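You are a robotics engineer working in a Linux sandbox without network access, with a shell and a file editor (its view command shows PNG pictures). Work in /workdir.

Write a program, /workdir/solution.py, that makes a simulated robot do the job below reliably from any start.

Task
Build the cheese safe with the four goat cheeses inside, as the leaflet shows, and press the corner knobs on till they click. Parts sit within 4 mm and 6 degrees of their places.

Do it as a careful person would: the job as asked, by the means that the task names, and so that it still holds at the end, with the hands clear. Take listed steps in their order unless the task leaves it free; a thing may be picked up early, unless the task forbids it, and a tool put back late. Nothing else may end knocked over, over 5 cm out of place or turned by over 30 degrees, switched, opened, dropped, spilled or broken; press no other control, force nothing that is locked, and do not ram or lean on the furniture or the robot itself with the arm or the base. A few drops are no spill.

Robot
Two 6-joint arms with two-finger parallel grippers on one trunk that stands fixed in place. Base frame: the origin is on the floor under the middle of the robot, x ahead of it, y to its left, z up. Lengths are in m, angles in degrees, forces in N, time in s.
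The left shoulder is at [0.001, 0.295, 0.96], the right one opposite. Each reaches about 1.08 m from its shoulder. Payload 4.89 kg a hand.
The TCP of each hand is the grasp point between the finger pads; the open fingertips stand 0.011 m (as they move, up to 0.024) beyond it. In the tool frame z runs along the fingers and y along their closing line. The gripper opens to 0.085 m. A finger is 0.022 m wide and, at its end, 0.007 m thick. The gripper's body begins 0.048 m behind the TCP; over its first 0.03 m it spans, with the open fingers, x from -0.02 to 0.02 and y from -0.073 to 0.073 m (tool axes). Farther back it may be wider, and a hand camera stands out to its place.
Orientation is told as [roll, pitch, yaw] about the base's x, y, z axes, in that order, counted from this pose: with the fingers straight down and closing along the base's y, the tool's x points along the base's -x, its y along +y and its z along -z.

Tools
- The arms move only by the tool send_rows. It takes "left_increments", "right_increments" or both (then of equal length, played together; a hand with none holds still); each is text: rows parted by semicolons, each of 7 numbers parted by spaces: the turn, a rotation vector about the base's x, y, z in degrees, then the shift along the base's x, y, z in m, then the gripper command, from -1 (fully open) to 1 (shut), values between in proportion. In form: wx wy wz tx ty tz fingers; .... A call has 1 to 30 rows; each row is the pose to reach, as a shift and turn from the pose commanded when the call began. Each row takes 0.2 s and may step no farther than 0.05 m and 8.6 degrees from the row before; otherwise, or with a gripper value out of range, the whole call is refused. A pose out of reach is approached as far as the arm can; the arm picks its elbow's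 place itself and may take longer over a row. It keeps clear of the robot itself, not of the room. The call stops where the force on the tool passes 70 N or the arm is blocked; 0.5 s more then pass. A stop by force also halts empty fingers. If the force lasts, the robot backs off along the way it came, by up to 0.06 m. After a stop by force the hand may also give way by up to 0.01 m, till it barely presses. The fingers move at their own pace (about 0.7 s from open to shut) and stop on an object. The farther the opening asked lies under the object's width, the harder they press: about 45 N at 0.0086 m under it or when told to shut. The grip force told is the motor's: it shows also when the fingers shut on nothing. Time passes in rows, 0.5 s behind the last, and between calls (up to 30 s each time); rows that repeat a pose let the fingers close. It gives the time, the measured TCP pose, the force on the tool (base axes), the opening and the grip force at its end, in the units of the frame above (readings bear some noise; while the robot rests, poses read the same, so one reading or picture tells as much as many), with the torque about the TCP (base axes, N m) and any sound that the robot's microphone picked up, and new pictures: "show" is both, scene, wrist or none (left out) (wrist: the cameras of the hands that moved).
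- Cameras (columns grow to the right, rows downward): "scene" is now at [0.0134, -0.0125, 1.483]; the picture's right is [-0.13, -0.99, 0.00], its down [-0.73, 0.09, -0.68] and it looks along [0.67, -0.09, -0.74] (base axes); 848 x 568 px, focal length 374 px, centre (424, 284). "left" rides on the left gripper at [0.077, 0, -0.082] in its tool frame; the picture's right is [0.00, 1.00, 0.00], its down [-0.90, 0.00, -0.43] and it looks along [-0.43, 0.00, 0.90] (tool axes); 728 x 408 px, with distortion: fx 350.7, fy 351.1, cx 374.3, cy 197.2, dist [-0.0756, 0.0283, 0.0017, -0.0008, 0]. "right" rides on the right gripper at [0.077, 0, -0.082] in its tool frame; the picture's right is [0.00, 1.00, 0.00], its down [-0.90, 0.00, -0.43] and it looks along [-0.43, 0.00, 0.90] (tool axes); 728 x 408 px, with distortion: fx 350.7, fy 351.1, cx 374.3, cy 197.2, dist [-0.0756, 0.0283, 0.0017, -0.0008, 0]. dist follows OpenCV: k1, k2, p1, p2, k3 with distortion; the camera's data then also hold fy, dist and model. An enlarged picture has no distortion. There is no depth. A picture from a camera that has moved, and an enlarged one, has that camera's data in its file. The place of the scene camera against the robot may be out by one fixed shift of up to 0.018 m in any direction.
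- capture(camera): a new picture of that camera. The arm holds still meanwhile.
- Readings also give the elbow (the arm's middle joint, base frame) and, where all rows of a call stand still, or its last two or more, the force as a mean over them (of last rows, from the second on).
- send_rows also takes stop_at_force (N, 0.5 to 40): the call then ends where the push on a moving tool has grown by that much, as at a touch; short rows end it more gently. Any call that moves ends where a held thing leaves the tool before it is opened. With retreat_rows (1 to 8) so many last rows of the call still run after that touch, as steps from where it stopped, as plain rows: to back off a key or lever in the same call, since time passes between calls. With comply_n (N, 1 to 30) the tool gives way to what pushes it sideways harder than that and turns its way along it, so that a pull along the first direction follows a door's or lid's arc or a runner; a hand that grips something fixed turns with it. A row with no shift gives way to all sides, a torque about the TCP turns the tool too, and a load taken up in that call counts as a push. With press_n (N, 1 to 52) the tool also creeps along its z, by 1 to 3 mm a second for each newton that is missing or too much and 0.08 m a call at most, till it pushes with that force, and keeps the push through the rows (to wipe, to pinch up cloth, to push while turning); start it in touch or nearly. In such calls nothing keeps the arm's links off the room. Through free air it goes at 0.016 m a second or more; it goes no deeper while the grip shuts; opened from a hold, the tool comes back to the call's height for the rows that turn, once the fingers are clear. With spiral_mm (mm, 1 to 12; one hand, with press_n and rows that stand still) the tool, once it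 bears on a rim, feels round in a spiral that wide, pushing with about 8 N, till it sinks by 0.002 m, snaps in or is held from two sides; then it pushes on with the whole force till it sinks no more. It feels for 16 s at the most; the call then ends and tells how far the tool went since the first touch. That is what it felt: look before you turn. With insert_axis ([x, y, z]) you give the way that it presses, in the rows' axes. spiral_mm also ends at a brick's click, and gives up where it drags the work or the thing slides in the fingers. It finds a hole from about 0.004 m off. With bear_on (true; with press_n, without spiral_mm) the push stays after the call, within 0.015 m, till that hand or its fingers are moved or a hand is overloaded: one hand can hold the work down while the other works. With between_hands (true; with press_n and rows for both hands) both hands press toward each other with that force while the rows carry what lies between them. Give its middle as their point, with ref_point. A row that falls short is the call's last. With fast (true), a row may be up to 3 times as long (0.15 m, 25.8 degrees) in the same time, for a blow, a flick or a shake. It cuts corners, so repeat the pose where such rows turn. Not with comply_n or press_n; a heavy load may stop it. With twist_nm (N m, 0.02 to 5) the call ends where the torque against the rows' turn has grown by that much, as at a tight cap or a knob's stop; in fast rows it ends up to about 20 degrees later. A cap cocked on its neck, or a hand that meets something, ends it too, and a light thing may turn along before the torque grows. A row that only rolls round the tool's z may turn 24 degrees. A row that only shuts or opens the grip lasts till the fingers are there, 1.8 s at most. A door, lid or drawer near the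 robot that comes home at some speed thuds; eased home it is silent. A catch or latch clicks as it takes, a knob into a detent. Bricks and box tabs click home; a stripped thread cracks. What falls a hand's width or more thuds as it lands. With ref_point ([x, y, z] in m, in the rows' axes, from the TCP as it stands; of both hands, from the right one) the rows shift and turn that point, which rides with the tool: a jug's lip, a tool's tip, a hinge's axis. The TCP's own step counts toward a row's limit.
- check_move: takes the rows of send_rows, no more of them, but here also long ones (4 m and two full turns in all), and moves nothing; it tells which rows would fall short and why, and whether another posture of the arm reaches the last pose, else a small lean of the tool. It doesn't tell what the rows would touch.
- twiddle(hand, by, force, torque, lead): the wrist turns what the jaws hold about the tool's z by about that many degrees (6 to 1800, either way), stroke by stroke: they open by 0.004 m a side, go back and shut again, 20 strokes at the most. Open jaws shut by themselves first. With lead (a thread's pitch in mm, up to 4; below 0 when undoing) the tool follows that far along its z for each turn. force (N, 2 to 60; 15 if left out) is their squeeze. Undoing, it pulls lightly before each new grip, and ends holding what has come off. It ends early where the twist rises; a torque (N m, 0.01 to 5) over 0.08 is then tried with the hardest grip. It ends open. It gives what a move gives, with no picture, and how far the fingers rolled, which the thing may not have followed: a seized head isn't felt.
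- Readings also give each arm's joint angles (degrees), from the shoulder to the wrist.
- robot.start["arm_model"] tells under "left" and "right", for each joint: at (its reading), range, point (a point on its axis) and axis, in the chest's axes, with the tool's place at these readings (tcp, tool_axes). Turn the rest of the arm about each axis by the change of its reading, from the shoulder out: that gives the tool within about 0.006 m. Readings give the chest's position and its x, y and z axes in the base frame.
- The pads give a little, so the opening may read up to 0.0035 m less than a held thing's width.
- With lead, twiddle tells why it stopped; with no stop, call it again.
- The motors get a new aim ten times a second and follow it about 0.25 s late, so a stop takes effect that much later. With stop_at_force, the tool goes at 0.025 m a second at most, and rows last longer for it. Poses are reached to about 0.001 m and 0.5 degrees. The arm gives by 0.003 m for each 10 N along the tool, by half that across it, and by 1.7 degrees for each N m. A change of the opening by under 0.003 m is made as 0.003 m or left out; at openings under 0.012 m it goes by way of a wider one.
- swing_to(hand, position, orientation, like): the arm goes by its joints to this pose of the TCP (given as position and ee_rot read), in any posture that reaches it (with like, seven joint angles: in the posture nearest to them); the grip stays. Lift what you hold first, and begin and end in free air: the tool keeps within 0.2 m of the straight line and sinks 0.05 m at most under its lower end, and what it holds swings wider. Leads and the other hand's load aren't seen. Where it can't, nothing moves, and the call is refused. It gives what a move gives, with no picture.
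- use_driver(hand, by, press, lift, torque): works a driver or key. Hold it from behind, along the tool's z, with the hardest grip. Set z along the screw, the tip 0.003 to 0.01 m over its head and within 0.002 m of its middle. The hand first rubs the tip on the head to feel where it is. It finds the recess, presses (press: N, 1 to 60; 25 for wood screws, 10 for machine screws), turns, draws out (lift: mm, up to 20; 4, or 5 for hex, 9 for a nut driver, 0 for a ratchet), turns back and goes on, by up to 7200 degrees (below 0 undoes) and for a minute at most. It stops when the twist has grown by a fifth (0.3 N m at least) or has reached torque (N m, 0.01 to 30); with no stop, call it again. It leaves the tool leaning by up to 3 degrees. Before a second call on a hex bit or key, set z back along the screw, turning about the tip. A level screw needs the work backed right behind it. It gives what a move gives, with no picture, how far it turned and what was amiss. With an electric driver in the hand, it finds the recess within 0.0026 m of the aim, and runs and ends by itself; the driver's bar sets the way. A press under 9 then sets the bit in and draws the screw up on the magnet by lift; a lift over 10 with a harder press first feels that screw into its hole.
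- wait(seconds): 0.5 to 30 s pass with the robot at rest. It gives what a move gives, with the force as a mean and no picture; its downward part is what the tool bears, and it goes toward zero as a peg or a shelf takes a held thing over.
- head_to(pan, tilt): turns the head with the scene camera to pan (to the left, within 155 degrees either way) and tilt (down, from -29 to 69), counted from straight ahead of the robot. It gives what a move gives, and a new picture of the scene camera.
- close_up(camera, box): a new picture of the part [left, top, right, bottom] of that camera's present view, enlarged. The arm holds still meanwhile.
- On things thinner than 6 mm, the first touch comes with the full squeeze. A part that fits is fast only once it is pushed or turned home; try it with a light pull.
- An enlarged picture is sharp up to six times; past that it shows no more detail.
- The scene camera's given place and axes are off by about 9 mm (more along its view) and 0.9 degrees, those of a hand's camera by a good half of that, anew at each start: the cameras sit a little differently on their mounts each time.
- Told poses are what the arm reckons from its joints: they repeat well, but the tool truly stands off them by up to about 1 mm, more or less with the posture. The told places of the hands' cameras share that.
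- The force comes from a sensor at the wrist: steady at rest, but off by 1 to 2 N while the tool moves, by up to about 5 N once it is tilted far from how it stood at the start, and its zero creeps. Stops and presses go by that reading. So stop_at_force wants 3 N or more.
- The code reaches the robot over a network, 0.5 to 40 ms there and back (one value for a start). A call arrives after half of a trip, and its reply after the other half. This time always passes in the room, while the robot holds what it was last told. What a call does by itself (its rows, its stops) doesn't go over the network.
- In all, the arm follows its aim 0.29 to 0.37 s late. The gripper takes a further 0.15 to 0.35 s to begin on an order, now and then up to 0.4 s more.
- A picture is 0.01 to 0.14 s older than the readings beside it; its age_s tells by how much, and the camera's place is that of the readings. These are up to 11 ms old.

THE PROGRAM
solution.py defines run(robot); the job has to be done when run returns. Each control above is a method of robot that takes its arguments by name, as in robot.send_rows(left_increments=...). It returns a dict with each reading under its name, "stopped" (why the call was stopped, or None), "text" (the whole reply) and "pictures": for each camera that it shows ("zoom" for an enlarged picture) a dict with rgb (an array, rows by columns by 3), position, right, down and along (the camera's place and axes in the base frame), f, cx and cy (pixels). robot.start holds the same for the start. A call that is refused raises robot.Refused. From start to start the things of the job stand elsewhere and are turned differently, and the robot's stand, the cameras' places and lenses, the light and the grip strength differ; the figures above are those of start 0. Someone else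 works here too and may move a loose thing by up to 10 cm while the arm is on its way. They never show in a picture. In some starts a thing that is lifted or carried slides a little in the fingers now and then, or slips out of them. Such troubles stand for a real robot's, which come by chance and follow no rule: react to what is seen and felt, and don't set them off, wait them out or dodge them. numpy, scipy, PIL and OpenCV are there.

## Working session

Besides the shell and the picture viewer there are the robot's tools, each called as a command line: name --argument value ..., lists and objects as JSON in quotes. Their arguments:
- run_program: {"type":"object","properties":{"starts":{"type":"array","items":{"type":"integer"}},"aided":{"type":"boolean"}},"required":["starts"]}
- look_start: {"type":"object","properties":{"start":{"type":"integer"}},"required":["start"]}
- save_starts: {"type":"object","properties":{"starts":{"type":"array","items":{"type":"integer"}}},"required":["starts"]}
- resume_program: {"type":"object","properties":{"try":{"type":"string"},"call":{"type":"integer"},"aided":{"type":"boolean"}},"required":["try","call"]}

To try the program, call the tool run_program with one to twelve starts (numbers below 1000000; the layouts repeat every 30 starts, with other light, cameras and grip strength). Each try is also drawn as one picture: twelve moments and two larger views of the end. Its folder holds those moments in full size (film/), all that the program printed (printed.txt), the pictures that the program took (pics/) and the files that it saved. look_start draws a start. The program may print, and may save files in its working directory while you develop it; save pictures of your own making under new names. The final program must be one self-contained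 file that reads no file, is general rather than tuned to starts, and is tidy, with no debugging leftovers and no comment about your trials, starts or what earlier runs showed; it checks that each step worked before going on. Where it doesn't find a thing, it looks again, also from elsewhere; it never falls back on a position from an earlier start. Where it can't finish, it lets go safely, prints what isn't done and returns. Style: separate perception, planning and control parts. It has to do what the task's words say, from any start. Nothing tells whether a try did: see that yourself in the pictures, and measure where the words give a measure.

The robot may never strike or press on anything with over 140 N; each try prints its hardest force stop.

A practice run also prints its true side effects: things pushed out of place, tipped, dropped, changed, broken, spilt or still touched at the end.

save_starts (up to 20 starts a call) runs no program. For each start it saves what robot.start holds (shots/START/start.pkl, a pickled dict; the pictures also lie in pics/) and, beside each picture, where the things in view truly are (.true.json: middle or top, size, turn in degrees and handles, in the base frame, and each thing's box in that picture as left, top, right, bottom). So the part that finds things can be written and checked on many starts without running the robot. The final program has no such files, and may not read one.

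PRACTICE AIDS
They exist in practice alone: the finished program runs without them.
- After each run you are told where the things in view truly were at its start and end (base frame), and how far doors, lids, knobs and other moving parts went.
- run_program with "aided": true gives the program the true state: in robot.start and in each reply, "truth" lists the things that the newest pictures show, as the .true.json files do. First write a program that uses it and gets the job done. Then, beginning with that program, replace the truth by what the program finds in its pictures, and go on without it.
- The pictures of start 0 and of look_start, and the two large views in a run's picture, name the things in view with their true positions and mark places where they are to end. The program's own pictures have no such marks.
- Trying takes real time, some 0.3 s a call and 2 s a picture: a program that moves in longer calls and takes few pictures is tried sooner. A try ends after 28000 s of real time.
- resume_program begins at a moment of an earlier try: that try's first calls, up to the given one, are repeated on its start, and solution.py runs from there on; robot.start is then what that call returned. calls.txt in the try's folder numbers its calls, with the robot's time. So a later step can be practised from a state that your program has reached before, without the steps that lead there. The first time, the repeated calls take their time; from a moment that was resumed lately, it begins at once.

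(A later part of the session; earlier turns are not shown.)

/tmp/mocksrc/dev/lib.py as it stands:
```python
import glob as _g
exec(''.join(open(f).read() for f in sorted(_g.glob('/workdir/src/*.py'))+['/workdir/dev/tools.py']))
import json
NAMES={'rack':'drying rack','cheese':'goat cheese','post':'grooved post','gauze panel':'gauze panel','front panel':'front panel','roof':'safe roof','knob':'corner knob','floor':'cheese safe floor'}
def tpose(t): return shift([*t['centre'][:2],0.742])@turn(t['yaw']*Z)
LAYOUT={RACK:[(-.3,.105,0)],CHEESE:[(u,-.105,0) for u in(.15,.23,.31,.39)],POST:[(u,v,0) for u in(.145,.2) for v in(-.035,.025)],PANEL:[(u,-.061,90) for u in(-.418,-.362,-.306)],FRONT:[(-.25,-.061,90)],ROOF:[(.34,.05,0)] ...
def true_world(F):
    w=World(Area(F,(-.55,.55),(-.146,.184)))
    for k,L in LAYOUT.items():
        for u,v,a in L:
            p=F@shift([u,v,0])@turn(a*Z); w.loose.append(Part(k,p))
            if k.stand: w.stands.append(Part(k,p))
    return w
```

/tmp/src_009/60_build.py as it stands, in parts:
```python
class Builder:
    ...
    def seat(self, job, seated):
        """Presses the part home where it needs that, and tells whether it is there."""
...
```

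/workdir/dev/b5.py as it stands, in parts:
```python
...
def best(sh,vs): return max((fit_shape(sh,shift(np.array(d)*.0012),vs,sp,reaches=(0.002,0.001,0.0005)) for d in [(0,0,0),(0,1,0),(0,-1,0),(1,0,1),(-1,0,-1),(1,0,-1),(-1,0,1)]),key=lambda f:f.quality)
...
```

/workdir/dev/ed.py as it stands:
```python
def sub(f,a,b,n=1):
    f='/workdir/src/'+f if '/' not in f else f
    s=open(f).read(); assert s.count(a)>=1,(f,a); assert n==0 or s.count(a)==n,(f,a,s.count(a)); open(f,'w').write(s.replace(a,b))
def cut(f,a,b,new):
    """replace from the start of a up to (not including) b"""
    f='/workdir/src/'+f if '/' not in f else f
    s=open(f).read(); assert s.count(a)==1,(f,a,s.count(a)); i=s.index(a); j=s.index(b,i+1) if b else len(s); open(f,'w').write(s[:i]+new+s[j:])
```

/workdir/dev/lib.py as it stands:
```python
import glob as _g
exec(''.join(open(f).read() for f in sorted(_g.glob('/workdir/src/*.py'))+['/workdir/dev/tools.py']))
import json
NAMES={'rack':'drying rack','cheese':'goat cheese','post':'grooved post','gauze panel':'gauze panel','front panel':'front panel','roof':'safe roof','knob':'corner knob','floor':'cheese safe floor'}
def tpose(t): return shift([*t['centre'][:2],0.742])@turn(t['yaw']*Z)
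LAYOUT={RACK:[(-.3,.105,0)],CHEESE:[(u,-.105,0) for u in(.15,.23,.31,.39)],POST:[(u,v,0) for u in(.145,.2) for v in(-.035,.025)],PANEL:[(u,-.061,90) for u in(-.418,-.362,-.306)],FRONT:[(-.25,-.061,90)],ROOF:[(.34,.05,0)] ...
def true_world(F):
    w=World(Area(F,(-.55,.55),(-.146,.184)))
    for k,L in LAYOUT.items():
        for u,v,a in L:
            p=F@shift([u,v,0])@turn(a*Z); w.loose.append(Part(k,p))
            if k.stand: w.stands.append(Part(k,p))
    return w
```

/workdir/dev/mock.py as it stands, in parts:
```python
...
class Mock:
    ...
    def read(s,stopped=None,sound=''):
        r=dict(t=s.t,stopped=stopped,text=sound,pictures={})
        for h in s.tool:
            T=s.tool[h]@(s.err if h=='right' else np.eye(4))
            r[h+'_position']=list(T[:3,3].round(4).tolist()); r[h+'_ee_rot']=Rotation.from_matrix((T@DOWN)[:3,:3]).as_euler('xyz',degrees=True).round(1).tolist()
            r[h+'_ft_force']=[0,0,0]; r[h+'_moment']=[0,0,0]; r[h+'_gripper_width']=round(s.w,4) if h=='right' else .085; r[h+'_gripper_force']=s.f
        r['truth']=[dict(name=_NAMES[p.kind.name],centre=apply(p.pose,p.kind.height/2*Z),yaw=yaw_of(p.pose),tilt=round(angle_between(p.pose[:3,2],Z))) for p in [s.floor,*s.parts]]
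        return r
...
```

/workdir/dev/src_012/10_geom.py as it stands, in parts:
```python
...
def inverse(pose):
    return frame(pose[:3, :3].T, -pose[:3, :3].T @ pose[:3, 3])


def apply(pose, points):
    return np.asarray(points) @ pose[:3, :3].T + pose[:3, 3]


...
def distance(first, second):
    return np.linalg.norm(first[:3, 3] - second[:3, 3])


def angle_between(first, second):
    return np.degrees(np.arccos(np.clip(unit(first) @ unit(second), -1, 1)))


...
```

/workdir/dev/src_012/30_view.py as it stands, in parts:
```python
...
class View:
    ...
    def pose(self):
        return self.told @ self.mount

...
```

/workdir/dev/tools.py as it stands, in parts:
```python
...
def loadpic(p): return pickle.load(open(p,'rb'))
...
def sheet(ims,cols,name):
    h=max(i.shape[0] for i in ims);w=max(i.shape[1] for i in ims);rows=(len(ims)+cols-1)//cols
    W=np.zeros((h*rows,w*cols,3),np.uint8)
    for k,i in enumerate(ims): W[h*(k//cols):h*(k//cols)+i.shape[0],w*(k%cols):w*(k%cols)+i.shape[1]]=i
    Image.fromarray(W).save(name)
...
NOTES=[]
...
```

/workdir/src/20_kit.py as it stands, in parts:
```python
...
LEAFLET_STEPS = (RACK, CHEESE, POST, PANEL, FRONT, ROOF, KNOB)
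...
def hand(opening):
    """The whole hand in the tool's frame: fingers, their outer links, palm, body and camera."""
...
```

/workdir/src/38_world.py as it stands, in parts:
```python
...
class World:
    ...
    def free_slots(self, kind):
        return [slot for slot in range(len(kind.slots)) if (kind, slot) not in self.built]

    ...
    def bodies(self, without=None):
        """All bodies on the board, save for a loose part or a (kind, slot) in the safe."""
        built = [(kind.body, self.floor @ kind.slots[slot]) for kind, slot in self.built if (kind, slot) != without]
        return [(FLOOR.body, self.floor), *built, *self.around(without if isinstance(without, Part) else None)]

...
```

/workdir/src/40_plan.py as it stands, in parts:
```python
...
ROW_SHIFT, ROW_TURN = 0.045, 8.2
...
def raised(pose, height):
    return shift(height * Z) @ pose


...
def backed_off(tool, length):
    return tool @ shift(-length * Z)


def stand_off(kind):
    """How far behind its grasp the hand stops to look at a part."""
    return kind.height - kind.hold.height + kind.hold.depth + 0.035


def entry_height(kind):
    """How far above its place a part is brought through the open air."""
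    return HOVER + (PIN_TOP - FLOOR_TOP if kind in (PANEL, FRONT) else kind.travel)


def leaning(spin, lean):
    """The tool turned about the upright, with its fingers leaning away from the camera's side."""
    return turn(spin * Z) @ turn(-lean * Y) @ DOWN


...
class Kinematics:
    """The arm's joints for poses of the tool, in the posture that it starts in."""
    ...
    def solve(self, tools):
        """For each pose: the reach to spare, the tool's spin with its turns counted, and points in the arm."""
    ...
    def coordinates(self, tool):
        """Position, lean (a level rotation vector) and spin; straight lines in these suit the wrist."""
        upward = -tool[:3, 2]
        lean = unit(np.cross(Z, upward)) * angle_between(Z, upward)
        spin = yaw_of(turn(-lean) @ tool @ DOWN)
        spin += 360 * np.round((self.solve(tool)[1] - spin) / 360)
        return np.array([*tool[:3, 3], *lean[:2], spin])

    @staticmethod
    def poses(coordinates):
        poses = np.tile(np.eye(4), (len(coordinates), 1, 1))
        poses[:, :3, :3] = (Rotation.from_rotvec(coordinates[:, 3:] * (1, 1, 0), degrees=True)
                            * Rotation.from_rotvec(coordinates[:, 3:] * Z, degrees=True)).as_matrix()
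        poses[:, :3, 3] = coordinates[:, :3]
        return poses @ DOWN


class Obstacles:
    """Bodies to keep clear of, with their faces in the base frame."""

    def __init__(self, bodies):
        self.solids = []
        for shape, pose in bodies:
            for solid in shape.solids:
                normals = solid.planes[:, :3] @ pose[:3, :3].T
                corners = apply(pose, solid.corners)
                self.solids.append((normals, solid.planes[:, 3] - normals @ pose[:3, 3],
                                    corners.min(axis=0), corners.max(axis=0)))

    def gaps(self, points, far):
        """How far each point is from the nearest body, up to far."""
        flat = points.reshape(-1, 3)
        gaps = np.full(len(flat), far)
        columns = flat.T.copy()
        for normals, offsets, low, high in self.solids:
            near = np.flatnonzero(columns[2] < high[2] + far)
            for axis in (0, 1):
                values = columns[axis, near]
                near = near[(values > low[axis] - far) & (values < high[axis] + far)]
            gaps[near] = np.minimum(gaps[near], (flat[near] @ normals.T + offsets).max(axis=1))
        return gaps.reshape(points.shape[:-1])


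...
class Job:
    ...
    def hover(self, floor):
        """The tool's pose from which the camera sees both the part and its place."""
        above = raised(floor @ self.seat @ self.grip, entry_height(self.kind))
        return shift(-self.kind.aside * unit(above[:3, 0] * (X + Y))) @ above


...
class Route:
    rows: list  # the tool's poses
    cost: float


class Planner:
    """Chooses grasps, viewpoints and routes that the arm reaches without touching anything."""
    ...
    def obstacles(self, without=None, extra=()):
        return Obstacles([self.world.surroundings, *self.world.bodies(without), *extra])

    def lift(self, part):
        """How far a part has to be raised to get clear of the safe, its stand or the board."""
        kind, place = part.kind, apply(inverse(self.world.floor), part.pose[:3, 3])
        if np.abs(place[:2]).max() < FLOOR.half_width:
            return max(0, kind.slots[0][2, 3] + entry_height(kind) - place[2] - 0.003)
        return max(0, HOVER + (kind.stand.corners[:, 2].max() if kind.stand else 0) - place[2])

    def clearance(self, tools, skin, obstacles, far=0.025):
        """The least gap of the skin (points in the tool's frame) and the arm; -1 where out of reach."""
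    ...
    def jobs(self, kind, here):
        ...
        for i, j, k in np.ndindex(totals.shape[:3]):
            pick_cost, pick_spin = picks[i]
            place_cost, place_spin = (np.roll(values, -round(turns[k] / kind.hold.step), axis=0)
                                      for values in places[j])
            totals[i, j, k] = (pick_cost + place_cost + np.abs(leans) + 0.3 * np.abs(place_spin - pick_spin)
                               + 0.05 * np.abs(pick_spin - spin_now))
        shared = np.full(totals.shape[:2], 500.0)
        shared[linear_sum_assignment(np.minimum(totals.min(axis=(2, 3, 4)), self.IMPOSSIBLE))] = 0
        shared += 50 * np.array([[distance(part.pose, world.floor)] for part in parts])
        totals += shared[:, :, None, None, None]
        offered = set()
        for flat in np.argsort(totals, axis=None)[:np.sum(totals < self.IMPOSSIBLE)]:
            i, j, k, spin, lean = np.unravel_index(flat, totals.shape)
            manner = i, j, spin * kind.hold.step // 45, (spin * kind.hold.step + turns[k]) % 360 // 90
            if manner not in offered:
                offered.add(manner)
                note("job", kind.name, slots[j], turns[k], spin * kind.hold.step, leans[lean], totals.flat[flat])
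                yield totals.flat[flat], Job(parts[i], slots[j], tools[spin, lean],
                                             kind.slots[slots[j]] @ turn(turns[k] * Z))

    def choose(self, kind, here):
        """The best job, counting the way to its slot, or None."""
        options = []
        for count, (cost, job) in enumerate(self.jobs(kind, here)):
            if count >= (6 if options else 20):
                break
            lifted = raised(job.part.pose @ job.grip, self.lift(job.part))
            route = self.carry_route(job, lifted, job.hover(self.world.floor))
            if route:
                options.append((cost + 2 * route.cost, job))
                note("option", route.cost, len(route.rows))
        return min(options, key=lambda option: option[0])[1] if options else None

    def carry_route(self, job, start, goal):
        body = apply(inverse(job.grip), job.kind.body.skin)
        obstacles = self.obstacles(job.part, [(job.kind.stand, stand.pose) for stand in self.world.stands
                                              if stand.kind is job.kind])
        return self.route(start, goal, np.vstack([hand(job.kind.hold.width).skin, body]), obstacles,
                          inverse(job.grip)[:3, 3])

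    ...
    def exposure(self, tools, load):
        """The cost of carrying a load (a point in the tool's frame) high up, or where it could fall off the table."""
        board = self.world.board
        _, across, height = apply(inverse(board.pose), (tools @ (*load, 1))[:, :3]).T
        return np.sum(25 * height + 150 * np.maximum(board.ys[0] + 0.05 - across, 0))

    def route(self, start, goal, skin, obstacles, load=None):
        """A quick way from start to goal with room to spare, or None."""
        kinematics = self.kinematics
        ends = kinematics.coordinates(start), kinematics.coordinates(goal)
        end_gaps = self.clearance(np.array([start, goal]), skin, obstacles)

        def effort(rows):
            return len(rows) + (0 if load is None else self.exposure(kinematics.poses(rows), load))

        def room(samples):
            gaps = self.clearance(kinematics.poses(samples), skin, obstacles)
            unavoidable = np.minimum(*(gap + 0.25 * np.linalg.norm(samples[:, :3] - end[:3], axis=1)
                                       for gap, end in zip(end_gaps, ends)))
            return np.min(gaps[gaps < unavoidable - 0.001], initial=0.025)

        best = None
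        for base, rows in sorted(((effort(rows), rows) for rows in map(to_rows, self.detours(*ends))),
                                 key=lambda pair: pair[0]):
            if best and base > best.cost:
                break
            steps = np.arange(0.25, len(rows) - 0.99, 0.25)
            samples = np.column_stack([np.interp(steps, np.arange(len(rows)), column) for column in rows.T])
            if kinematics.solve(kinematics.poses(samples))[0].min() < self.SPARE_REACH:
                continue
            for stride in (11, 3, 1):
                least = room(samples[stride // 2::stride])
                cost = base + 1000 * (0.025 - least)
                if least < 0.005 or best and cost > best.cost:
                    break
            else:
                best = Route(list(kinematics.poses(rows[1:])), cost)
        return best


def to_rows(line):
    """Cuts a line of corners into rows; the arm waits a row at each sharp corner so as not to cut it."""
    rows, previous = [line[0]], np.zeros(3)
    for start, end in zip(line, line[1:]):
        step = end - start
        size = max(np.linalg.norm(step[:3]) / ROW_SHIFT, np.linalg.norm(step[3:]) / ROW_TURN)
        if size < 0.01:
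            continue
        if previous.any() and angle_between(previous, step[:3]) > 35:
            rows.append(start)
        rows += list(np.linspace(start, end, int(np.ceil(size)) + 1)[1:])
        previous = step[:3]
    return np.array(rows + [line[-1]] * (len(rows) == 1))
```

```bash
cd /workdir; export OMP_NUM_THREADS=1 OPENBLAS_NUM_THREADS=1; cat > dev/p1.py <<'EOF'
exec(open('dev/lib.py').read())
ims=[]
for s in map(int,sys.argv[1:]):
    st=loadpic(f'shots/{s}/start.pkl'); F=[tpose(t) for t in json.load(open(f'shots/{s}/pics/000_scene.true.json'))['things'] if 'floor' in t['name']][0]
    w=true_world(F); K=Kinematics(st,'right'); P=Planner(K,w); here=raised(F,0.25)@leaning(90,0); tot=0
    print('start',s,F[:3,3]); im=np.full((760,1000,3),255,np.uint8)
    px=lambda p:(int(500+1000*p[0]),int(200-1000*p[1])); pz=lambda p:(int(500+1000*p[0]),int(740-1000*p[2]))
    cv2.rectangle(im,px((-.44,-.146)),px((.44,.184)),(0,0,0)); cv2.line(im,pz((-.44,0,0)),pz((.44,0,0)),(0,0,0))
    for sh,T in w.bodies():
        for so in sh.solids: cv2.polylines(im,[cv2.convexHull(np.array([px(p) for p in apply(inverse(F)@T,so.corners)]))],True,(150,150,150))
    for kind,col in zip(LEAFLET_STEPS,((200,150,0),(0,160,200),(200,0,200),(0,150,0),(255,0,0),(0,0,255),(90,40,0))):
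        while w.free_slots(kind):
            t0=time.time(); NOTES.clear(); j=P.choose(kind,here)
            if j is None: print('  NO JOB',kind.name,NOTES[:3]); break
            t1=time.time()-t0
            g=j.part.pose@j.grip; pre=backed_off(g,stand_off(kind))
            r=P.route(here,pre,hand(kind.hold.opening).skin,P.obstacles()); lifted=raised(g,P.lift(j.part)); r2=P.carry_route(j,lifted,j.hover(F))
            pl=F@j.seat@j.grip; Q=np.array([(inverse(F)@T@inverse(j.grip))[:3,3] for T in [g,lifted,*r2.rows]])
            for f in (px,pz): cv2.polylines(im,[np.array([f(q) for q in Q])],False,col,1,cv2.LINE_AA)
            print('  %-6s %.1fs'%(kind.name[:6],t1),(inverse(F)@j.part.pose)[:2,3],'slot %d lean %.0f'%(j.slot,angle_between(-g[:3,2],Z)),'yaw %.0f->%.0f'%(K.solve(g)[1],K.solve(pl)[1]),'spare %.3f %.3f'%(K.solve(g)[0],K.solve(raised(pl,entry_height(kind)))[0]),r and len(r.rows),len(r2.rows),'cost %.0f'%r2.cost,'top %.3f front %.3f'%(Q[:,2].max(),Q[:,1].min()),[round(n[1]) for n in NOTES if n[0]=='option'])
            tot+=(len(r.rows) if r else 0)+len(r2.rows)
            w.loose.remove(j.part); w.built.append((kind,j.slot)); here=backed_off(pl,stand_off(kind))
    print('rows',tot); ims.append(cv2.resize(im,None,fx=.8,fy=.8,interpolation=cv2.INTER_AREA))
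sheet(ims,2,'view/a.png')
EOF
python dev/p1.py 3 27
```

```text
start 3 [ 0.808 -0.26   0.742]
  rack   2.5s [-0.3    0.105] slot 0 lean 0 yaw 46->46 spare 0.171 0.149 8 11 cost 31 top 0.092 front 0.000 [31, 31, 31, 31, 31, 31]
  cheese 5.8s [ 0.15  -0.105] slot 1 lean 15 yaw 92->91 spare 0.137 0.170 11 10 cost 50 top 0.078 front -0.105 [85, 83, 58, 89, 59, 50]
  cheese 6.0s [ 0.23  -0.105] slot 3 lean 0 yaw 31->76 spare 0.082 0.145 14 14 cost 73 top 0.155 front -0.105 [85, 83, 89, 91, 90, 73]
  cheese 5.4s [ 0.31  -0.105] slot 2 lean 5 yaw 46->16 spare 0.031 0.133 15 18 cost 76 top 0.165 front -0.105 [89, 91, 90, 92, 76, 91]
  cheese 4.4s [ 0.39  -0.105] slot 0 lean 25 yaw -167->-165 spare 0.042 0.310 26 16 cost 65 top 0.077 front -0.105 [75, 79, 90, 65, 76, 108]
  post   3.7s [0.145 0.025] slot 0 lean 5 yaw -134->-134 spare 0.056 0.254 9 11 cost 42 top 0.082 front -0.075 [42, 42, 42, 42, 81, 81]
  post   3.0s [0.2   0.025] slot 1 lean 15 yaw -43->45 spare 0.048 0.199 12 15 cost 48 top 0.070 front -0.075 [69, 53, 69, 48, 59, 53]
  post   2.1s [ 0.2   -0.035] slot 3 lean 5 yaw 136->46 spare 0.061 0.086 12 16 cost 53 top 0.043 front -0.035 [54, 53, 53, 61, 62, 62]
  post   1.1s [ 0.145 -0.035] slot 2 lean 5 yaw 46->-134 spare 0.065 0.052 6 22 cost 61 top 0.042 front -0.035 [61, 62, 62, 64]
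  gauze  3.1s [-0.418 -0.061] slot 2 lean 0 yaw -134->-134 spare 0.336 0.122 12 13 cost 76 top 0.180 front -0.071 [90, 76, 90, 76, 94, 94]
  gauze  3.2s [-0.362 -0.061] slot 0 lean 0 yaw -134->-134 spare 0.332 0.046 7 16 cost 90 top 0.197 front -0.061 [90, 90, 94, 94, 97, 153]
  gauze  2.1s [-0.306 -0.061] slot 1 lean 0 yaw -134->-44 spare 0.324 0.028 10 18 cost 93 top 0.180 front -0.061 [93, 93, 97, 210]
  front  1.1s [-0.25  -0.061] slot 0 lean 0 yaw 46->-44 spare 0.310 0.141 14 20 cost 96 top 0.238 front -0.075 [96, 166]
  roof   5.0s [0.34 0.05] slot 0 lean 40 yaw -170->-168 spare 0.033 0.294 18 14 cost 82 top 0.217 front -0.095 [82, 87, 76, 305, 305]
  knob   3.1s [-0.195 -0.107] slot 0 lean 0 yaw -134->-134 spare 0.353 0.223 11 11 cost 56 top 0.180 front -0.107 [74, 74, 58, 56, 74, 55]
  knob   4.4s [-0.195 -0.047] slot 1 lean 0 yaw -134->-134 spare 0.297 0.137 8 14 cost 83 top 0.197 front -0.075 [83, 83, 84, 83, 83, 83]
  knob   3.1s [-0.14  -0.047] slot 3 lean 5 yaw -59->-59 spare 0.279 0.103 14 10 cost 51 top 0.186 front -0.047 [51, 51, 92, 51, 51, 105]
  knob   5.0s [-0.14  -0.107] slot 2 lean 10 yaw -59->-59 spare 0.339 0.040 10 15 cost 102 top 0.220 front -0.107 [105, 105, 105, 102, 101, 123]
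rows 481
start 27 [ 0.806 -0.26   0.742]
  rack   2.3s [-0.3    0.105] slot 0 lean 0 yaw 46->46 spare 0.173 0.151 8 11 cost 31 top 0.092 front 0.000 [31, 31, 31, 31, 31, 31]
  cheese 5.6s [ 0.23  -0.105] slot 1 lean 0 yaw 91->91 spare 0.084 0.166 10 12 cost 68 top 0.124 front -0.105 [68, 68, 71, 89, 71, 73]
  cheese 5.7s [ 0.15  -0.105] slot 3 lean 5 yaw 76->76 spare 0.150 0.159 7 13 cost 71 top 0.155 front -0.105 [71, 73, 89, 71, 91, 90]
  cheese 5.5s [ 0.31  -0.105] slot 2 lean 5 yaw 46->16 spare 0.033 0.135 15 18 cost 76 top 0.165 front -0.105 [89, 91, 90, 76, 92, 91]
  cheese 4.4s [ 0.39  -0.105] slot 0 lean 20 yaw -166->-165 spare 0.029 0.293 26 16 cost 65 top 0.077 front -0.105 [75, 79, 90, 65, 76, 108]
  post   4.3s [0.145 0.025] slot 1 lean 5 yaw -44->46 spare 0.056 0.166 17 12 cost 44 top 0.042 front -0.075 [106, 68, 52, 68, 50, 44]
  post   3.6s [ 0.2   -0.035] slot 0 lean 5 yaw -44->-44 spare 0.063 0.249 12 11 cost 54 top 0.066 front -0.115 [54, 54, 54, 54, 46, 59]
  post   2.2s [0.2   0.025] slot 3 lean 10 yaw 46->-44 spare 0.037 0.131 12 15 cost 46 top 0.053 front 0.025 [55, 46, 55, 62, 61, 65]
  post   1.1s [ 0.145 -0.035] slot 2 lean 5 yaw -44->136 spare 0.067 0.048 6 22 cost 62 top 0.042 front -0.035 [62, 61, 64, 62]
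  gauze  3.1s [-0.306 -0.061] slot 2 lean 0 yaw 46->46 spare 0.325 0.123 11 11 cost 65 top 0.180 front -0.061 [65, 90, 65, 90, 92, 94]
  gauze  2.7s [-0.362 -0.061] slot 1 lean 0 yaw 46->-44 spare 0.334 0.030 7 16 cost 70 top 0.180 front -0.061 [94, 94, 83, 70, 83, 138]
  gauze  1.9s [-0.418 -0.061] slot 0 lean 0 yaw 46->46 spare 0.337 0.048 14 14 cost 83 top 0.185 front -0.076 [83, 83, 139, 126]
  front  1.1s [-0.25  -0.061] slot 0 lean 0 yaw 46->-44 spare 0.311 0.143 9 20 cost 96 top 0.238 front -0.075 [96, 166]
  roof   4.9s [0.34 0.05] slot 0 lean 40 yaw -166->-164 spare 0.031 0.295 17 13 cost 75 top 0.180 front -0.091 [75, 87, 76, 278, 288]
  knob   3.4s [-0.195 -0.047] slot 0 lean 0 yaw -149->-149 spare 0.299 0.225 11 8 cost 52 top 0.180 front -0.075 [52, 52, 85, 85, 52, 85]
  knob   3.4s [-0.195 -0.107] slot 1 lean 0 yaw -149->-149 spare 0.355 0.139 8 15 cost 80 top 0.234 front -0.107 [80, 80, 80, 80, 80, 80]
  knob   3.3s [-0.14  -0.047] slot 3 lean 5 yaw -59->-59 spare 0.281 0.105 15 10 cost 51 top 0.186 front -0.047 [51, 51, 92, 51, 51, 105]
  knob   5.2s [-0.14  -0.107] slot 2 lean 10 yaw -59->-59 spare 0.340 0.042 10 15 cost 102 top 0.220 front -0.107 [105, 105, 105, 102, 101, 123]
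rows 467
```

View /workdir/view/a.png

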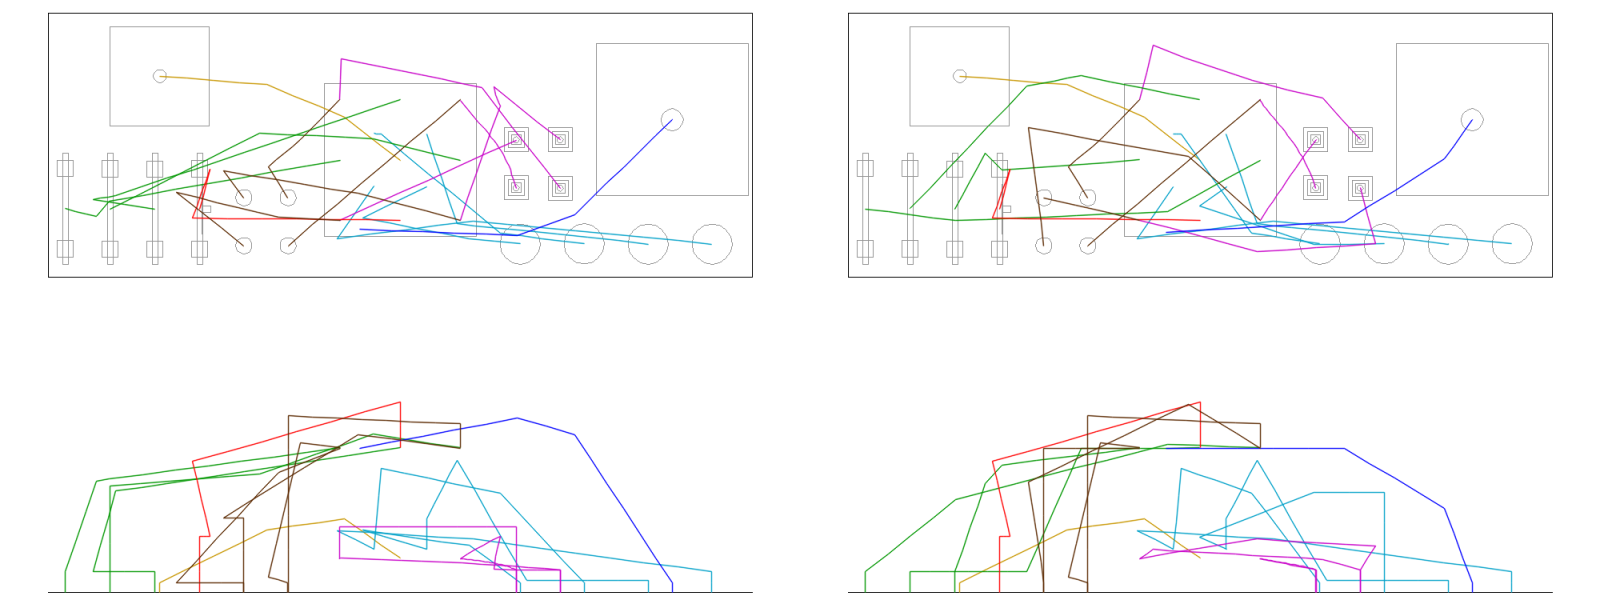

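```bash
cd /workdir; export OMP_NUM_THREADS=1 OPENBLAS_NUM_THREADS=1; cat > /tmp/e.py <<'EOF'
exec(open('/workdir/dev/ed.py').read())
sub('40_plan.py','''        shared += 50 * np.array([[distance(part.pose, world.floor)] for part in parts])
''','''        shared += 600 * np.array([[distance(part.pose, world.floor)] for part in parts])
''')
sub('40_plan.py','''manner = i, j, spin * kind.hold.step // 45, (spin * kind.hold.step + turns[k]) % 360 // 90''','''manner = i, spin * kind.hold.step // 30''')
sub('40_plan.py','''            if count >= (6 if options else 20):
                break
''','''            if count >= 20 or any(total < cost + 60 for total, _ in options):
                break
''')
cut('40_plan.py','''    @staticmethod
    def detours(start, goal):''','''    def route(self''','''    @staticmethod
    def detours(start, goal, count=800):
        """Lines of six corners from start to goal: straight, over the top, and round about."""
        upward, way = np.eye(6)[2], goal - start
        lines = [[start] * 3 + [goal] * 3]
        for top in max(start[2], goal[2]) + np.arange(0, 0.25, 0.02):
            above = start + (top - start[2]) * upward, goal + (top - goal[2]) * upward
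            for share in np.arange(0, 0.9, 0.1):
                climb = above[0] + share * (above[1] - above[0])
                lines.append([start, climb + (start[2] - top) * upward, climb, above[1], goal, goal])
        generator = np.random.default_rng(0)
        rises = generator.uniform(0, 0.16, (count, 2, 1)) * generator.integers(0, 2, (count, 2, 1))
        vias = start + np.sort(generator.uniform(-0.3, 1.3, (count, 2))).clip(0, 1)[..., None] * way
        vias[..., :2] += generator.normal(0, 0.05, (count, 1, 2)) + generator.normal(0, 0.025, (count, 2, 2))
        vias[..., 2] += 0.18 * generator.uniform(0, 1, (count, 1)) ** 2
        vias[::2, 0, 2] = start[2] + rises[::2, 0, 0]
        ends = np.array([start, goal]) + rises * upward
        return np.array(lines + [[start, first, *via, last, goal] for (first, last), via in zip(ends, vias)])

    def efforts(self, lines, load):
        """The rows that each line takes. They count more where a load (a point in the tool's frame)
        is high up, or could fall off the table."""
        legs = np.diff(lines, axis=1)
        rows = np.ceil(np.maximum(np.linalg.norm(legs[..., :3], axis=2) / ROW_SHIFT,
                                  np.linalg.norm(legs[..., 3:], axis=2) / ROW_TURN) - 0.01)
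        rows += 0.7 * (rows > 0)
        if load is not None:
            board, places = self.world.board, self.kinematics.poses(lines.reshape(-1, 6)) @ (*load, 1)
            _, across, height = apply(inverse(board.pose), places[:, :3]).T
            risks = (25 * height + 150 * np.maximum(board.ys[0] + 0.04 - across, 0)).reshape(lines.shape[:2])
            rows *= 1 + (risks[:, 1:] + risks[:, :-1]) / 2
        return rows.sum(axis=1)

''')
sub('40_plan.py','''        def effort(rows):
            return len(rows) + (0 if load is None else self.exposure(kinematics.poses(rows), load))

''','')
sub('40_plan.py','''        best = None
        for base, rows in sorted(((effort(rows), rows) for rows in map(to_rows, self.detours(*ends))),
                                 key=lambda pair: pair[0]):
            if best and base > best.cost:
                break
''','''        best, lines = None, self.detours(*ends)
        for base, line in sorted(zip(self.efforts(lines, load), lines), key=lambda pair: pair[0]):
            if best and base > best.cost:
                break
            rows = to_rows(line)
''')
EOF
python /tmp/e.py; python dev/p1.py 3 27 | cut -c1-200
```

```text
start 3 [ 0.808 -0.26   0.742]
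  rack   7.1s [-0.3    0.105] slot 0 lean 0 yaw 46->46 spare 0.171 0.149 8 11 cost 35 top 0.063 front 0.000 [35, 35, 35, 35, 35, 35, 35, 35, 35, 35]
  cheese 2.8s [ 0.15  -0.105] slot 1 lean 0 yaw 61->76 spare 0.143 0.163 9 10 cost 36 top 0.111 front -0.107 [36, 37, 42]
  cheese 30.5s [ 0.23  -0.105] slot 3 lean 0 yaw 91->91 spare 0.082 0.145 12 16 cost 75 top 0.137 front -0.108 [75, 75, 72, 71, 77, 73, 82, 82, 74, 73, 83, 73, 89, 75, 83, 74, 75, 75, 75, 75]
  cheese 19.1s [ 0.31  -0.105] slot 2 lean 5 yaw 16->16 spare 0.038 0.133 15 14 cost 63 top 0.141 front -0.105 [73, 63, 83, 74, 63, 63, 75, 75, 66, 63, 93, 95, 65, 71, 65, 65]
  cheese 8.5s [ 0.39  -0.105] slot 0 lean 20 yaw -0->1 spare 0.033 0.288 15 15 cost 57 top 0.128 front -0.115 [57, 56, 62, 71, 57, 61, 55, 64, 55, 64]
  post   2.8s [0.145 0.025] slot 0 lean 5 yaw -44->-44 spare 0.054 0.248 9 11 cost 38 top 0.139 front -0.075 [38, 38, 38, 38]
  post   6.1s [0.2   0.025] slot 1 lean 15 yaw -43->45 spare 0.048 0.199 7 15 cost 42 top 0.042 front -0.085 [59, 64, 59, 59, 60, 42, 53, 54, 46, 46]
  post   3.9s [ 0.2   -0.035] slot 3 lean 5 yaw 46->-44 spare 0.060 0.118 4 15 cost 45 top 0.055 front -0.036 [59, 59, 59, 57, 53, 45, 60]
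  post   1.3s [ 0.145 -0.035] slot 2 lean 5 yaw 46->-134 spare 0.065 0.052 12 24 cost 52 top 0.051 front -0.035 [58, 52, 58, 58]
  gauze  5.1s [-0.418 -0.061] slot 2 lean 0 yaw -134->-134 spare 0.336 0.122 12 15 cost 70 top 0.197 front -0.061 [89, 89, 92, 89, 70, 70]
  gauze  3.6s [-0.306 -0.061] slot 1 lean 0 yaw -134->-44 spare 0.324 0.028 6 17 cost 89 top 0.197 front -0.061 [89, 89, 89, 89]
  gauze  1.7s [-0.362 -0.061] slot 0 lean 0 yaw 46->46 spare 0.332 0.046 13 15 cost 80 top 0.234 front -0.084 [80, 80]
  front  1.0s [-0.25  -0.061] slot 0 lean 0 yaw 46->-44 spare 0.310 0.141 9 15 cost 73 top 0.192 front -0.075 [73, 149]
  roof   2.6s [0.34 0.05] slot 0 lean 40 yaw -170->-168 spare 0.033 0.294 18 18 cost 80 top 0.241 front -0.087 [80, 85, 72]
  knob   19.4s [-0.14  -0.047] slot 3 lean 5 yaw -44->-44 spare 0.285 0.109 19 8 cost 49 top 0.190 front -0.047 [51, 49, 49, 52, 69, 69, 69, 71, 69, 120, 71, 87, 69, 69, 69, 71, 51, 69, 99, 70]
  knob   18.5s [-0.195 -0.107] slot 0 lean 0 yaw -44->-44 spare 0.353 0.223 10 10 cost 46 top 0.196 front -0.107 [69, 69, 69, 87, 68, 68, 68, 69, 71, 71, 69, 99, 120, 71, 71, 46, 47, 50, 50, 70]
  knob   20.3s [-0.14  -0.107] slot 2 lean 5 yaw -44->-44 spare 0.340 0.038 7 13 cost 69 top 0.180 front -0.107 [69, 69, 69, 87, 70, 70, 70, 69, 71, 72, 70, 99, 108, 72, 73, 70, 66, 75, 85, 75]
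  knob   11.3s [-0.195 -0.047] slot 1 lean 0 yaw -44->-44 spare 0.297 0.137 12 14 cost 70 top 0.217 front -0.075 [70, 70, 70, 69, 71, 72, 70, 72, 73, 75, 75, 75]
rows 453
start 27 [ 0.806 -0.26   0.742]
  rack   7.5s [-0.3    0.105] slot 0 lean 0 yaw 46->46 spare 0.173 0.151 8 11 cost 35 top 0.063 front 0.000 [35, 35, 35, 35, 35, 35, 35, 35, 35, 35]
  cheese 27.4s [ 0.15  -0.105] slot 3 lean 0 yaw 61->76 spare 0.146 0.147 9 15 cost 64 top 0.150 front -0.105 [64, 66, 61, 66, 63, 66, 66, 54, 63, 54, 62, 54, 43, 69, 44, 82, 61, 57, 61, 61]
  cheese 10.4s [ 0.23  -0.105] slot 1 lean 0 yaw 61->76 spare 0.084 0.166 15 10 cost 43 top 0.113 front -0.105 [54, 60, 43, 41, 61, 61, 57, 61, 44]
  cheese 20.6s [ 0.31  -0.105] slot 2 lean 5 yaw 16->16 spare 0.041 0.135 12 14 cost 63 top 0.141 front -0.105 [73, 63, 83, 74, 63, 63, 75, 75, 66, 63, 75, 75, 65, 65, 71, 65]
  cheese 9.7s [ 0.39  -0.105] slot 0 lean 20 yaw -0->1 spare 0.036 0.290 15 15 cost 57 top 0.128 front -0.115 [57, 56, 62, 71, 63, 61, 55, 64, 55, 64]
  post   2.9s [0.145 0.025] slot 0 lean 5 yaw -44->-44 spare 0.056 0.249 9 11 cost 38 top 0.139 front -0.075 [38, 38, 38, 38]
  post   6.2s [0.2   0.025] slot 1 lean 15 yaw -43->45 spare 0.050 0.201 7 15 cost 42 top 0.042 front -0.085 [59, 64, 59, 59, 60, 42, 53, 54, 46, 46]
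  post   3.4s [ 0.2   -0.035] slot 3 lean 5 yaw -44->-134 spare 0.063 0.088 12 15 cost 44 top 0.055 front -0.036 [59, 59, 59, 44, 44, 45, 60]
  post   1.4s [ 0.145 -0.035] slot 2 lean 5 yaw 46->-134 spare 0.067 0.054 22 24 cost 52 top 0.051 front -0.035 [58, 58, 52, 58]
  gauze  5.3s [-0.362 -0.061] slot 2 lean 0 yaw -134->-134 spare 0.334 0.123 11 13 cost 65 top 0.222 front -0.061 [83, 83, 65, 65, 93, 91]
  gauze  3.5s [-0.306 -0.061] slot 0 lean 0 yaw -134->-134 spare 0.325 0.048 6 14 cost 83 top 0.180 front -0.061 [83, 83, 88, 88]
  gauze  1.0s [-0.418 -0.061] slot 1 lean 0 yaw -134->-44 spare 0.337 0.030 12 12 cost 76 top 0.194 front -0.061 [76, 76]
  front  1.0s [-0.25  -0.061] slot 0 lean 0 yaw 46->-44 spare 0.311 0.143 14 15 cost 73 top 0.192 front -0.075 [73, 149]
  roof   2.6s [0.34 0.05] slot 0 lean 40 yaw -166->-164 spare 0.031 0.295 18 15 cost 78 top 0.180 front -0.091 [78, 85, 72]
  knob   16.1s [-0.14  -0.047] slot 3 lean 5 yaw -44->-44 spare 0.286 0.111 18 8 cost 49 top 0.190 front -0.047 [51, 49, 49, 52, 69, 69, 69, 46, 46, 120, 46, 87, 46, 46, 49, 46, 51, 46, 99, 70]
  knob   14.6s [-0.195 -0.047] slot 0 lean 0 yaw -44->-44 spare 0.299 0.225 9 10 cost 46 top 0.196 front -0.075 [69, 69, 69, 87, 46, 46, 47, 46, 46, 46, 46, 99, 120, 46, 46, 64, 64, 64, 64, 70]
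  knob   17.7s [-0.14  -0.107] slot 2 lean 5 yaw -44->-44 spare 0.342 0.040 7 13 cost 69 top 0.180 front -0.107 [69, 69, 69, 85, 99, 120, 69, 69, 69, 69, 70, 69, 69, 66, 69, 85, 69, 69, 77, 79]
  knob   9.1s [-0.195 -0.107] slot 1 lean 0 yaw -44->-44 spare 0.355 0.139 11 13 cost 69 top 0.214 front -0.107 [69, 69, 69, 69, 69, 69, 69, 69, 69, 77, 76, 76]
rows 458
```

View /workdir/view/a.png

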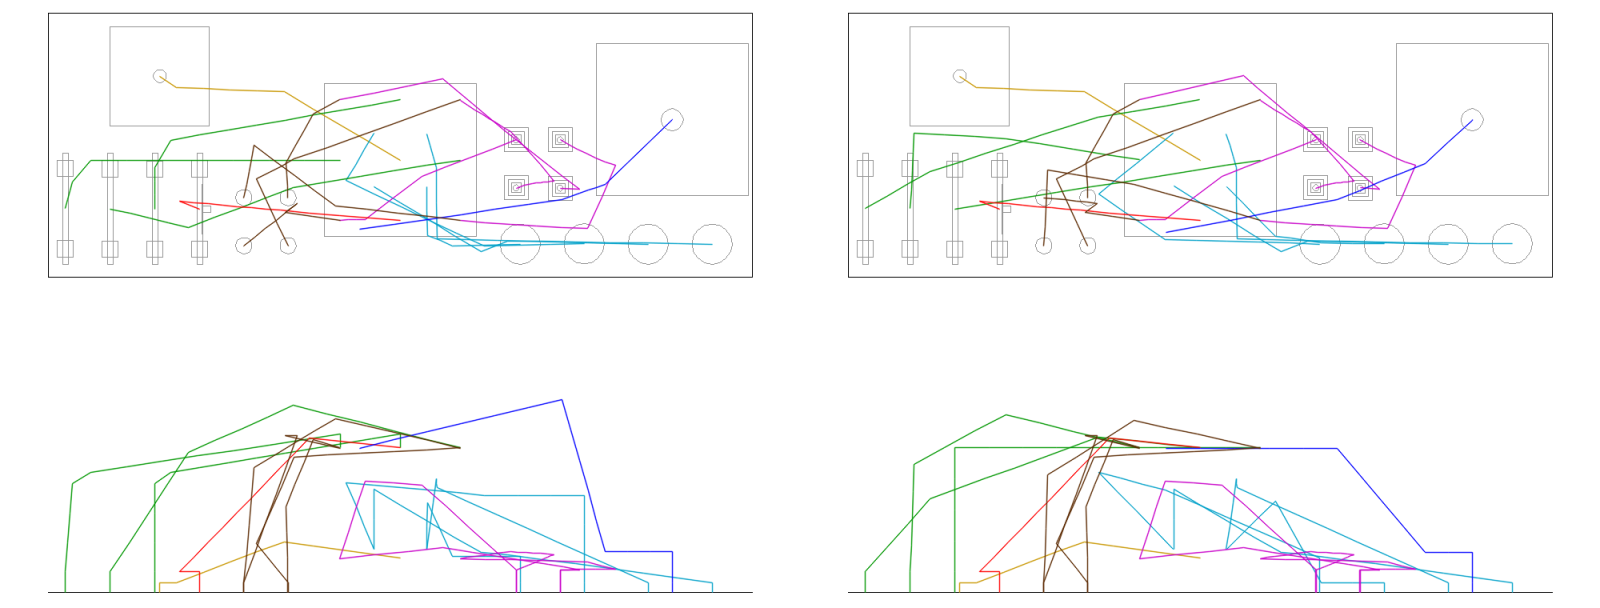

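```bash
cd /workdir; export OMP_NUM_THREADS=1 OPENBLAS_NUM_THREADS=1; cat > /tmp/e.py <<'EOF'
exec(open('/workdir/dev/ed.py').read())
sub('40_plan.py','''manner = i, spin * kind.hold.step // 30''','''manner = i, spin * kind.hold.step // 60''')
sub('40_plan.py','''            if count >= 20 or any(total < cost + 60 for total, _ in options):
''','''            if count >= 20 or len(options) >= 3 or any(total < cost + 60 for total, _ in options):
''')
sub('40_plan.py','''    def detours(start, goal, count=800):''','''    def detours(start, goal, count):''')
sub('40_plan.py','''            for share in np.arange(0, 0.9, 0.1):''','''            for share in (0, 0.2, 0.4, 0.6):''')
cut('40_plan.py','''    def route(self''','''def to_rows(line):''','''    def route(self, start, goal, skin, obstacles, load=None):
        """A quick way from start to goal with room to spare, or None."""
        kinematics = self.kinematics
        ends = kinematics.coordinates(start), kinematics.coordinates(goal)
        end_gaps = self.clearance(np.array([start, goal]), skin, obstacles)

        def room(samples):
            gaps = self.clearance(kinematics.poses(samples), skin, obstacles)
            unavoidable = np.minimum(*(gap + 0.25 * np.linalg.norm(samples[:, :3] - end[:3], axis=1)
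                                       for gap, end in zip(end_gaps, ends)))
            return np.min(gaps[gaps < unavoidable - 0.001], initial=0.025)

        def improved(best, lines):
            for effort, line in sorted(zip(self.efforts(lines, load), lines), key=lambda pair: pair[0]):
                if best and effort > best.cost:
                    break
                rows = to_rows(line)
                steps = np.arange(0.25, len(rows) - 0.99, 0.25)
                samples = np.column_stack([np.interp(steps, np.arange(len(rows)), column) for column in rows.T])
                for stride in (7, 1):
                    least = room(samples[stride // 2::stride])
                    cost = effort + 1000 * (0.025 - least)
                    if least < 0.005 or best and cost > best.cost:
                        break
                else:
                    best = Route(line, list(kinematics.poses(rows[1:])), cost)
            return best

        best = improved(None, self.detours(*ends, 200)) or improved(None, self.detours(*ends, 1000))
        generator = np.random.default_rng(0)
        for _ in range(6 if best and load is not None else 0):
            best = improved(best, variations(best.line, generator))
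        return best


def variations(line, generator, count=40):
    """Lines like this one, with some of the inner corners moved a little or toward a neighbour."""
    lines = np.tile(line, (count, 1, 1))
    lines[:, 1:-1, :3] += generator.normal(0, 0.015, (count, 4, 3)) * generator.integers(0, 2, (count, 4, 1))
    for other in lines:
        corner = generator.integers(1, 5)
        other[corner] += min(generator.uniform(0, 2), 1) * (other[corner + generator.choice((-1, 1))] - other[corner])
    return lines


''')
sub('40_plan.py','''    rows: list  # the tool's poses
''','''    line: np.ndarray  # its corners, in the coordinates of Kinematics
    rows: list        # the tool's poses
''')
EOF
python /tmp/e.py; python dev/p1.py 3 27 | cut -c1-200
```

```text
start 3 [ 0.808 -0.26   0.742]
  rack   1.0s [-0.3    0.105] slot 0 lean 0 yaw 46->46 spare 0.171 0.149 8 10 cost 29 top 0.067 front 0.000 [29]
  cheese 2.5s [ 0.15  -0.105] slot 1 lean 5 yaw 76->76 spare 0.148 0.172 10 7 cost 30 top 0.061 front -0.106 [35, 30]
  cheese 3.8s [ 0.23  -0.105] slot 3 lean 0 yaw 91->91 spare 0.082 0.145 10 16 cost 77 top 0.184 front -0.105 [77, 76, 80]
  cheese 3.8s [ 0.31  -0.105] slot 2 lean 5 yaw 16->16 spare 0.038 0.133 16 13 cost 57 top 0.114 front -0.105 [65, 57, 63]
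  cheese 2.8s [ 0.39  -0.105] slot 0 lean 20 yaw -0->1 spare 0.033 0.288 17 13 cost 44 top 0.091 front -0.105 [44, 45, 73]
  post   2.5s [0.145 0.025] slot 0 lean 5 yaw -44->-44 spare 0.054 0.248 11 11 cost 38 top 0.121 front -0.077 [38, 38, 38]
  post   3.3s [ 0.145 -0.035] slot 2 lean 5 yaw -44->136 spare 0.065 0.046 6 25 cost 54 top 0.060 front -0.035 [54, 53, 56]
  post   2.7s [ 0.2   -0.035] slot 3 lean 5 yaw 136->46 spare 0.061 0.086 4 14 cost 50 top 0.082 front -0.035 [50, 53, 50]
  post   0.9s [0.2   0.025] slot 1 lean 15 yaw -43->45 spare 0.048 0.199 13 13 cost 30 top 0.068 front -0.075 [34, 30]
  gauze  2.0s [-0.362 -0.061] slot 2 lean 0 yaw 46->46 spare 0.332 0.122 12 11 cost 56 top 0.185 front -0.067 [82, 56, 85]
  gauze  2.4s [-0.306 -0.061] slot 1 lean 0 yaw 46->136 spare 0.324 0.028 6 13 cost 76 top 0.180 front -0.061 [76, 76, 81]
  gauze  1.3s [-0.418 -0.061] slot 0 lean 0 yaw 46->46 spare 0.336 0.046 15 14 cost 85 top 0.180 front -0.070 [85, 85]
  front  1.8s [-0.25  -0.061] slot 0 lean 0 yaw 46->-44 spare 0.310 0.141 10 18 cost 80 top 0.200 front -0.075 [80, 145]
  roof   2.4s [0.34 0.05] slot 0 lean 40 yaw -170->-168 spare 0.033 0.294 18 15 cost 72 top 0.229 front -0.087 [72, 77]
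  knob   3.1s [-0.14  -0.047] slot 3 lean 5 yaw -44->-44 spare 0.285 0.109 21 9 cost 42 top 0.198 front -0.047 [44, 42, 79]
  knob   3.4s [-0.14  -0.107] slot 2 lean 5 yaw -44->-44 spare 0.340 0.038 10 13 cost 79 top 0.214 front -0.107 [79, 79, 79]
  knob   2.6s [-0.195 -0.047] slot 1 lean 0 yaw -59->-59 spare 0.297 0.137 12 11 cost 65 top 0.180 front -0.075 [66, 65, 65]
  knob   1.2s [-0.195 -0.107] slot 0 lean 0 yaw -44->-44 spare 0.353 0.223 12 9 cost 37 top 0.215 front -0.107 [40, 37, 42]
rows 446
start 27 [ 0.806 -0.26   0.742]
  rack   0.9s [-0.3    0.105] slot 0 lean 0 yaw 46->46 spare 0.173 0.151 8 10 cost 29 top 0.067 front 0.000 [29]
  cheese 3.7s [ 0.15  -0.105] slot 3 lean 5 yaw 76->76 spare 0.150 0.159 10 13 cost 58 top 0.144 front -0.105 [61, 58, 60]
  cheese 2.2s [ 0.23  -0.105] slot 1 lean 0 yaw 61->76 spare 0.084 0.166 14 7 cost 29 top 0.071 front -0.105 [61, 29]
  cheese 3.5s [ 0.31  -0.105] slot 2 lean 5 yaw 16->16 spare 0.041 0.135 12 13 cost 57 top 0.114 front -0.105 [65, 57, 63]
  cheese 2.4s [ 0.39  -0.105] slot 0 lean 20 yaw 14->15 spare 0.029 0.293 17 15 cost 43 top 0.107 front -0.106 [44, 43, 73]
  post   2.2s [0.145 0.025] slot 0 lean 5 yaw -44->-44 spare 0.056 0.249 12 11 cost 38 top 0.121 front -0.077 [38, 38, 38]
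  post   2.9s [ 0.145 -0.035] slot 2 lean 5 yaw -44->136 spare 0.067 0.048 6 25 cost 54 top 0.060 front -0.035 [54, 53, 56]
  post   2.4s [ 0.2   -0.035] slot 3 lean 5 yaw 136->46 spare 0.063 0.088 4 14 cost 50 top 0.082 front -0.035 [50, 53, 50]
  post   0.3s [0.2   0.025] slot 1 lean 10 yaw 46->136 spare 0.037 0.116 7 12 cost 27 top 0.052 front -0.075 [27]
  gauze  2.0s [-0.306 -0.061] slot 0 lean 0 yaw 46->46 spare 0.325 0.048 15 13 cost 78 top 0.185 front -0.061 [78, 78, 85]
  gauze  2.0s [-0.418 -0.061] slot 2 lean 0 yaw 46->46 spare 0.337 0.123 12 12 cost 61 top 0.185 front -0.067 [70, 61, 73]
  gauze  1.6s [-0.362 -0.061] slot 1 lean 0 yaw 46->136 spare 0.334 0.030 7 13 cost 73 top 0.180 front -0.061 [73, 73]
  front  1.7s [-0.25  -0.061] slot 0 lean 0 yaw 46->-44 spare 0.311 0.143 15 18 cost 80 top 0.200 front -0.075 [80, 145]
  roof   2.2s [0.34 0.05] slot 0 lean 40 yaw -166->-164 spare 0.031 0.295 18 15 cost 70 top 0.229 front -0.091 [70, 77]
  knob   2.9s [-0.14  -0.047] slot 3 lean 5 yaw -44->-44 spare 0.286 0.111 20 9 cost 42 top 0.198 front -0.047 [44, 42, 79]
  knob   3.7s [-0.14  -0.107] slot 2 lean 5 yaw -44->-44 spare 0.342 0.040 10 13 cost 79 top 0.214 front -0.107 [79, 79, 79]
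  knob   1.8s [-0.195 -0.047] slot 0 lean 0 yaw -59->-59 spare 0.299 0.225 12 8 cost 36 top 0.198 front -0.081 [38, 36, 41]
  knob   2.9s [-0.195 -0.107] slot 1 lean 0 yaw -44->-44 spare 0.355 0.139 8 13 cost 60 top 0.227 front -0.107 [65, 60, 71]
rows 441
```

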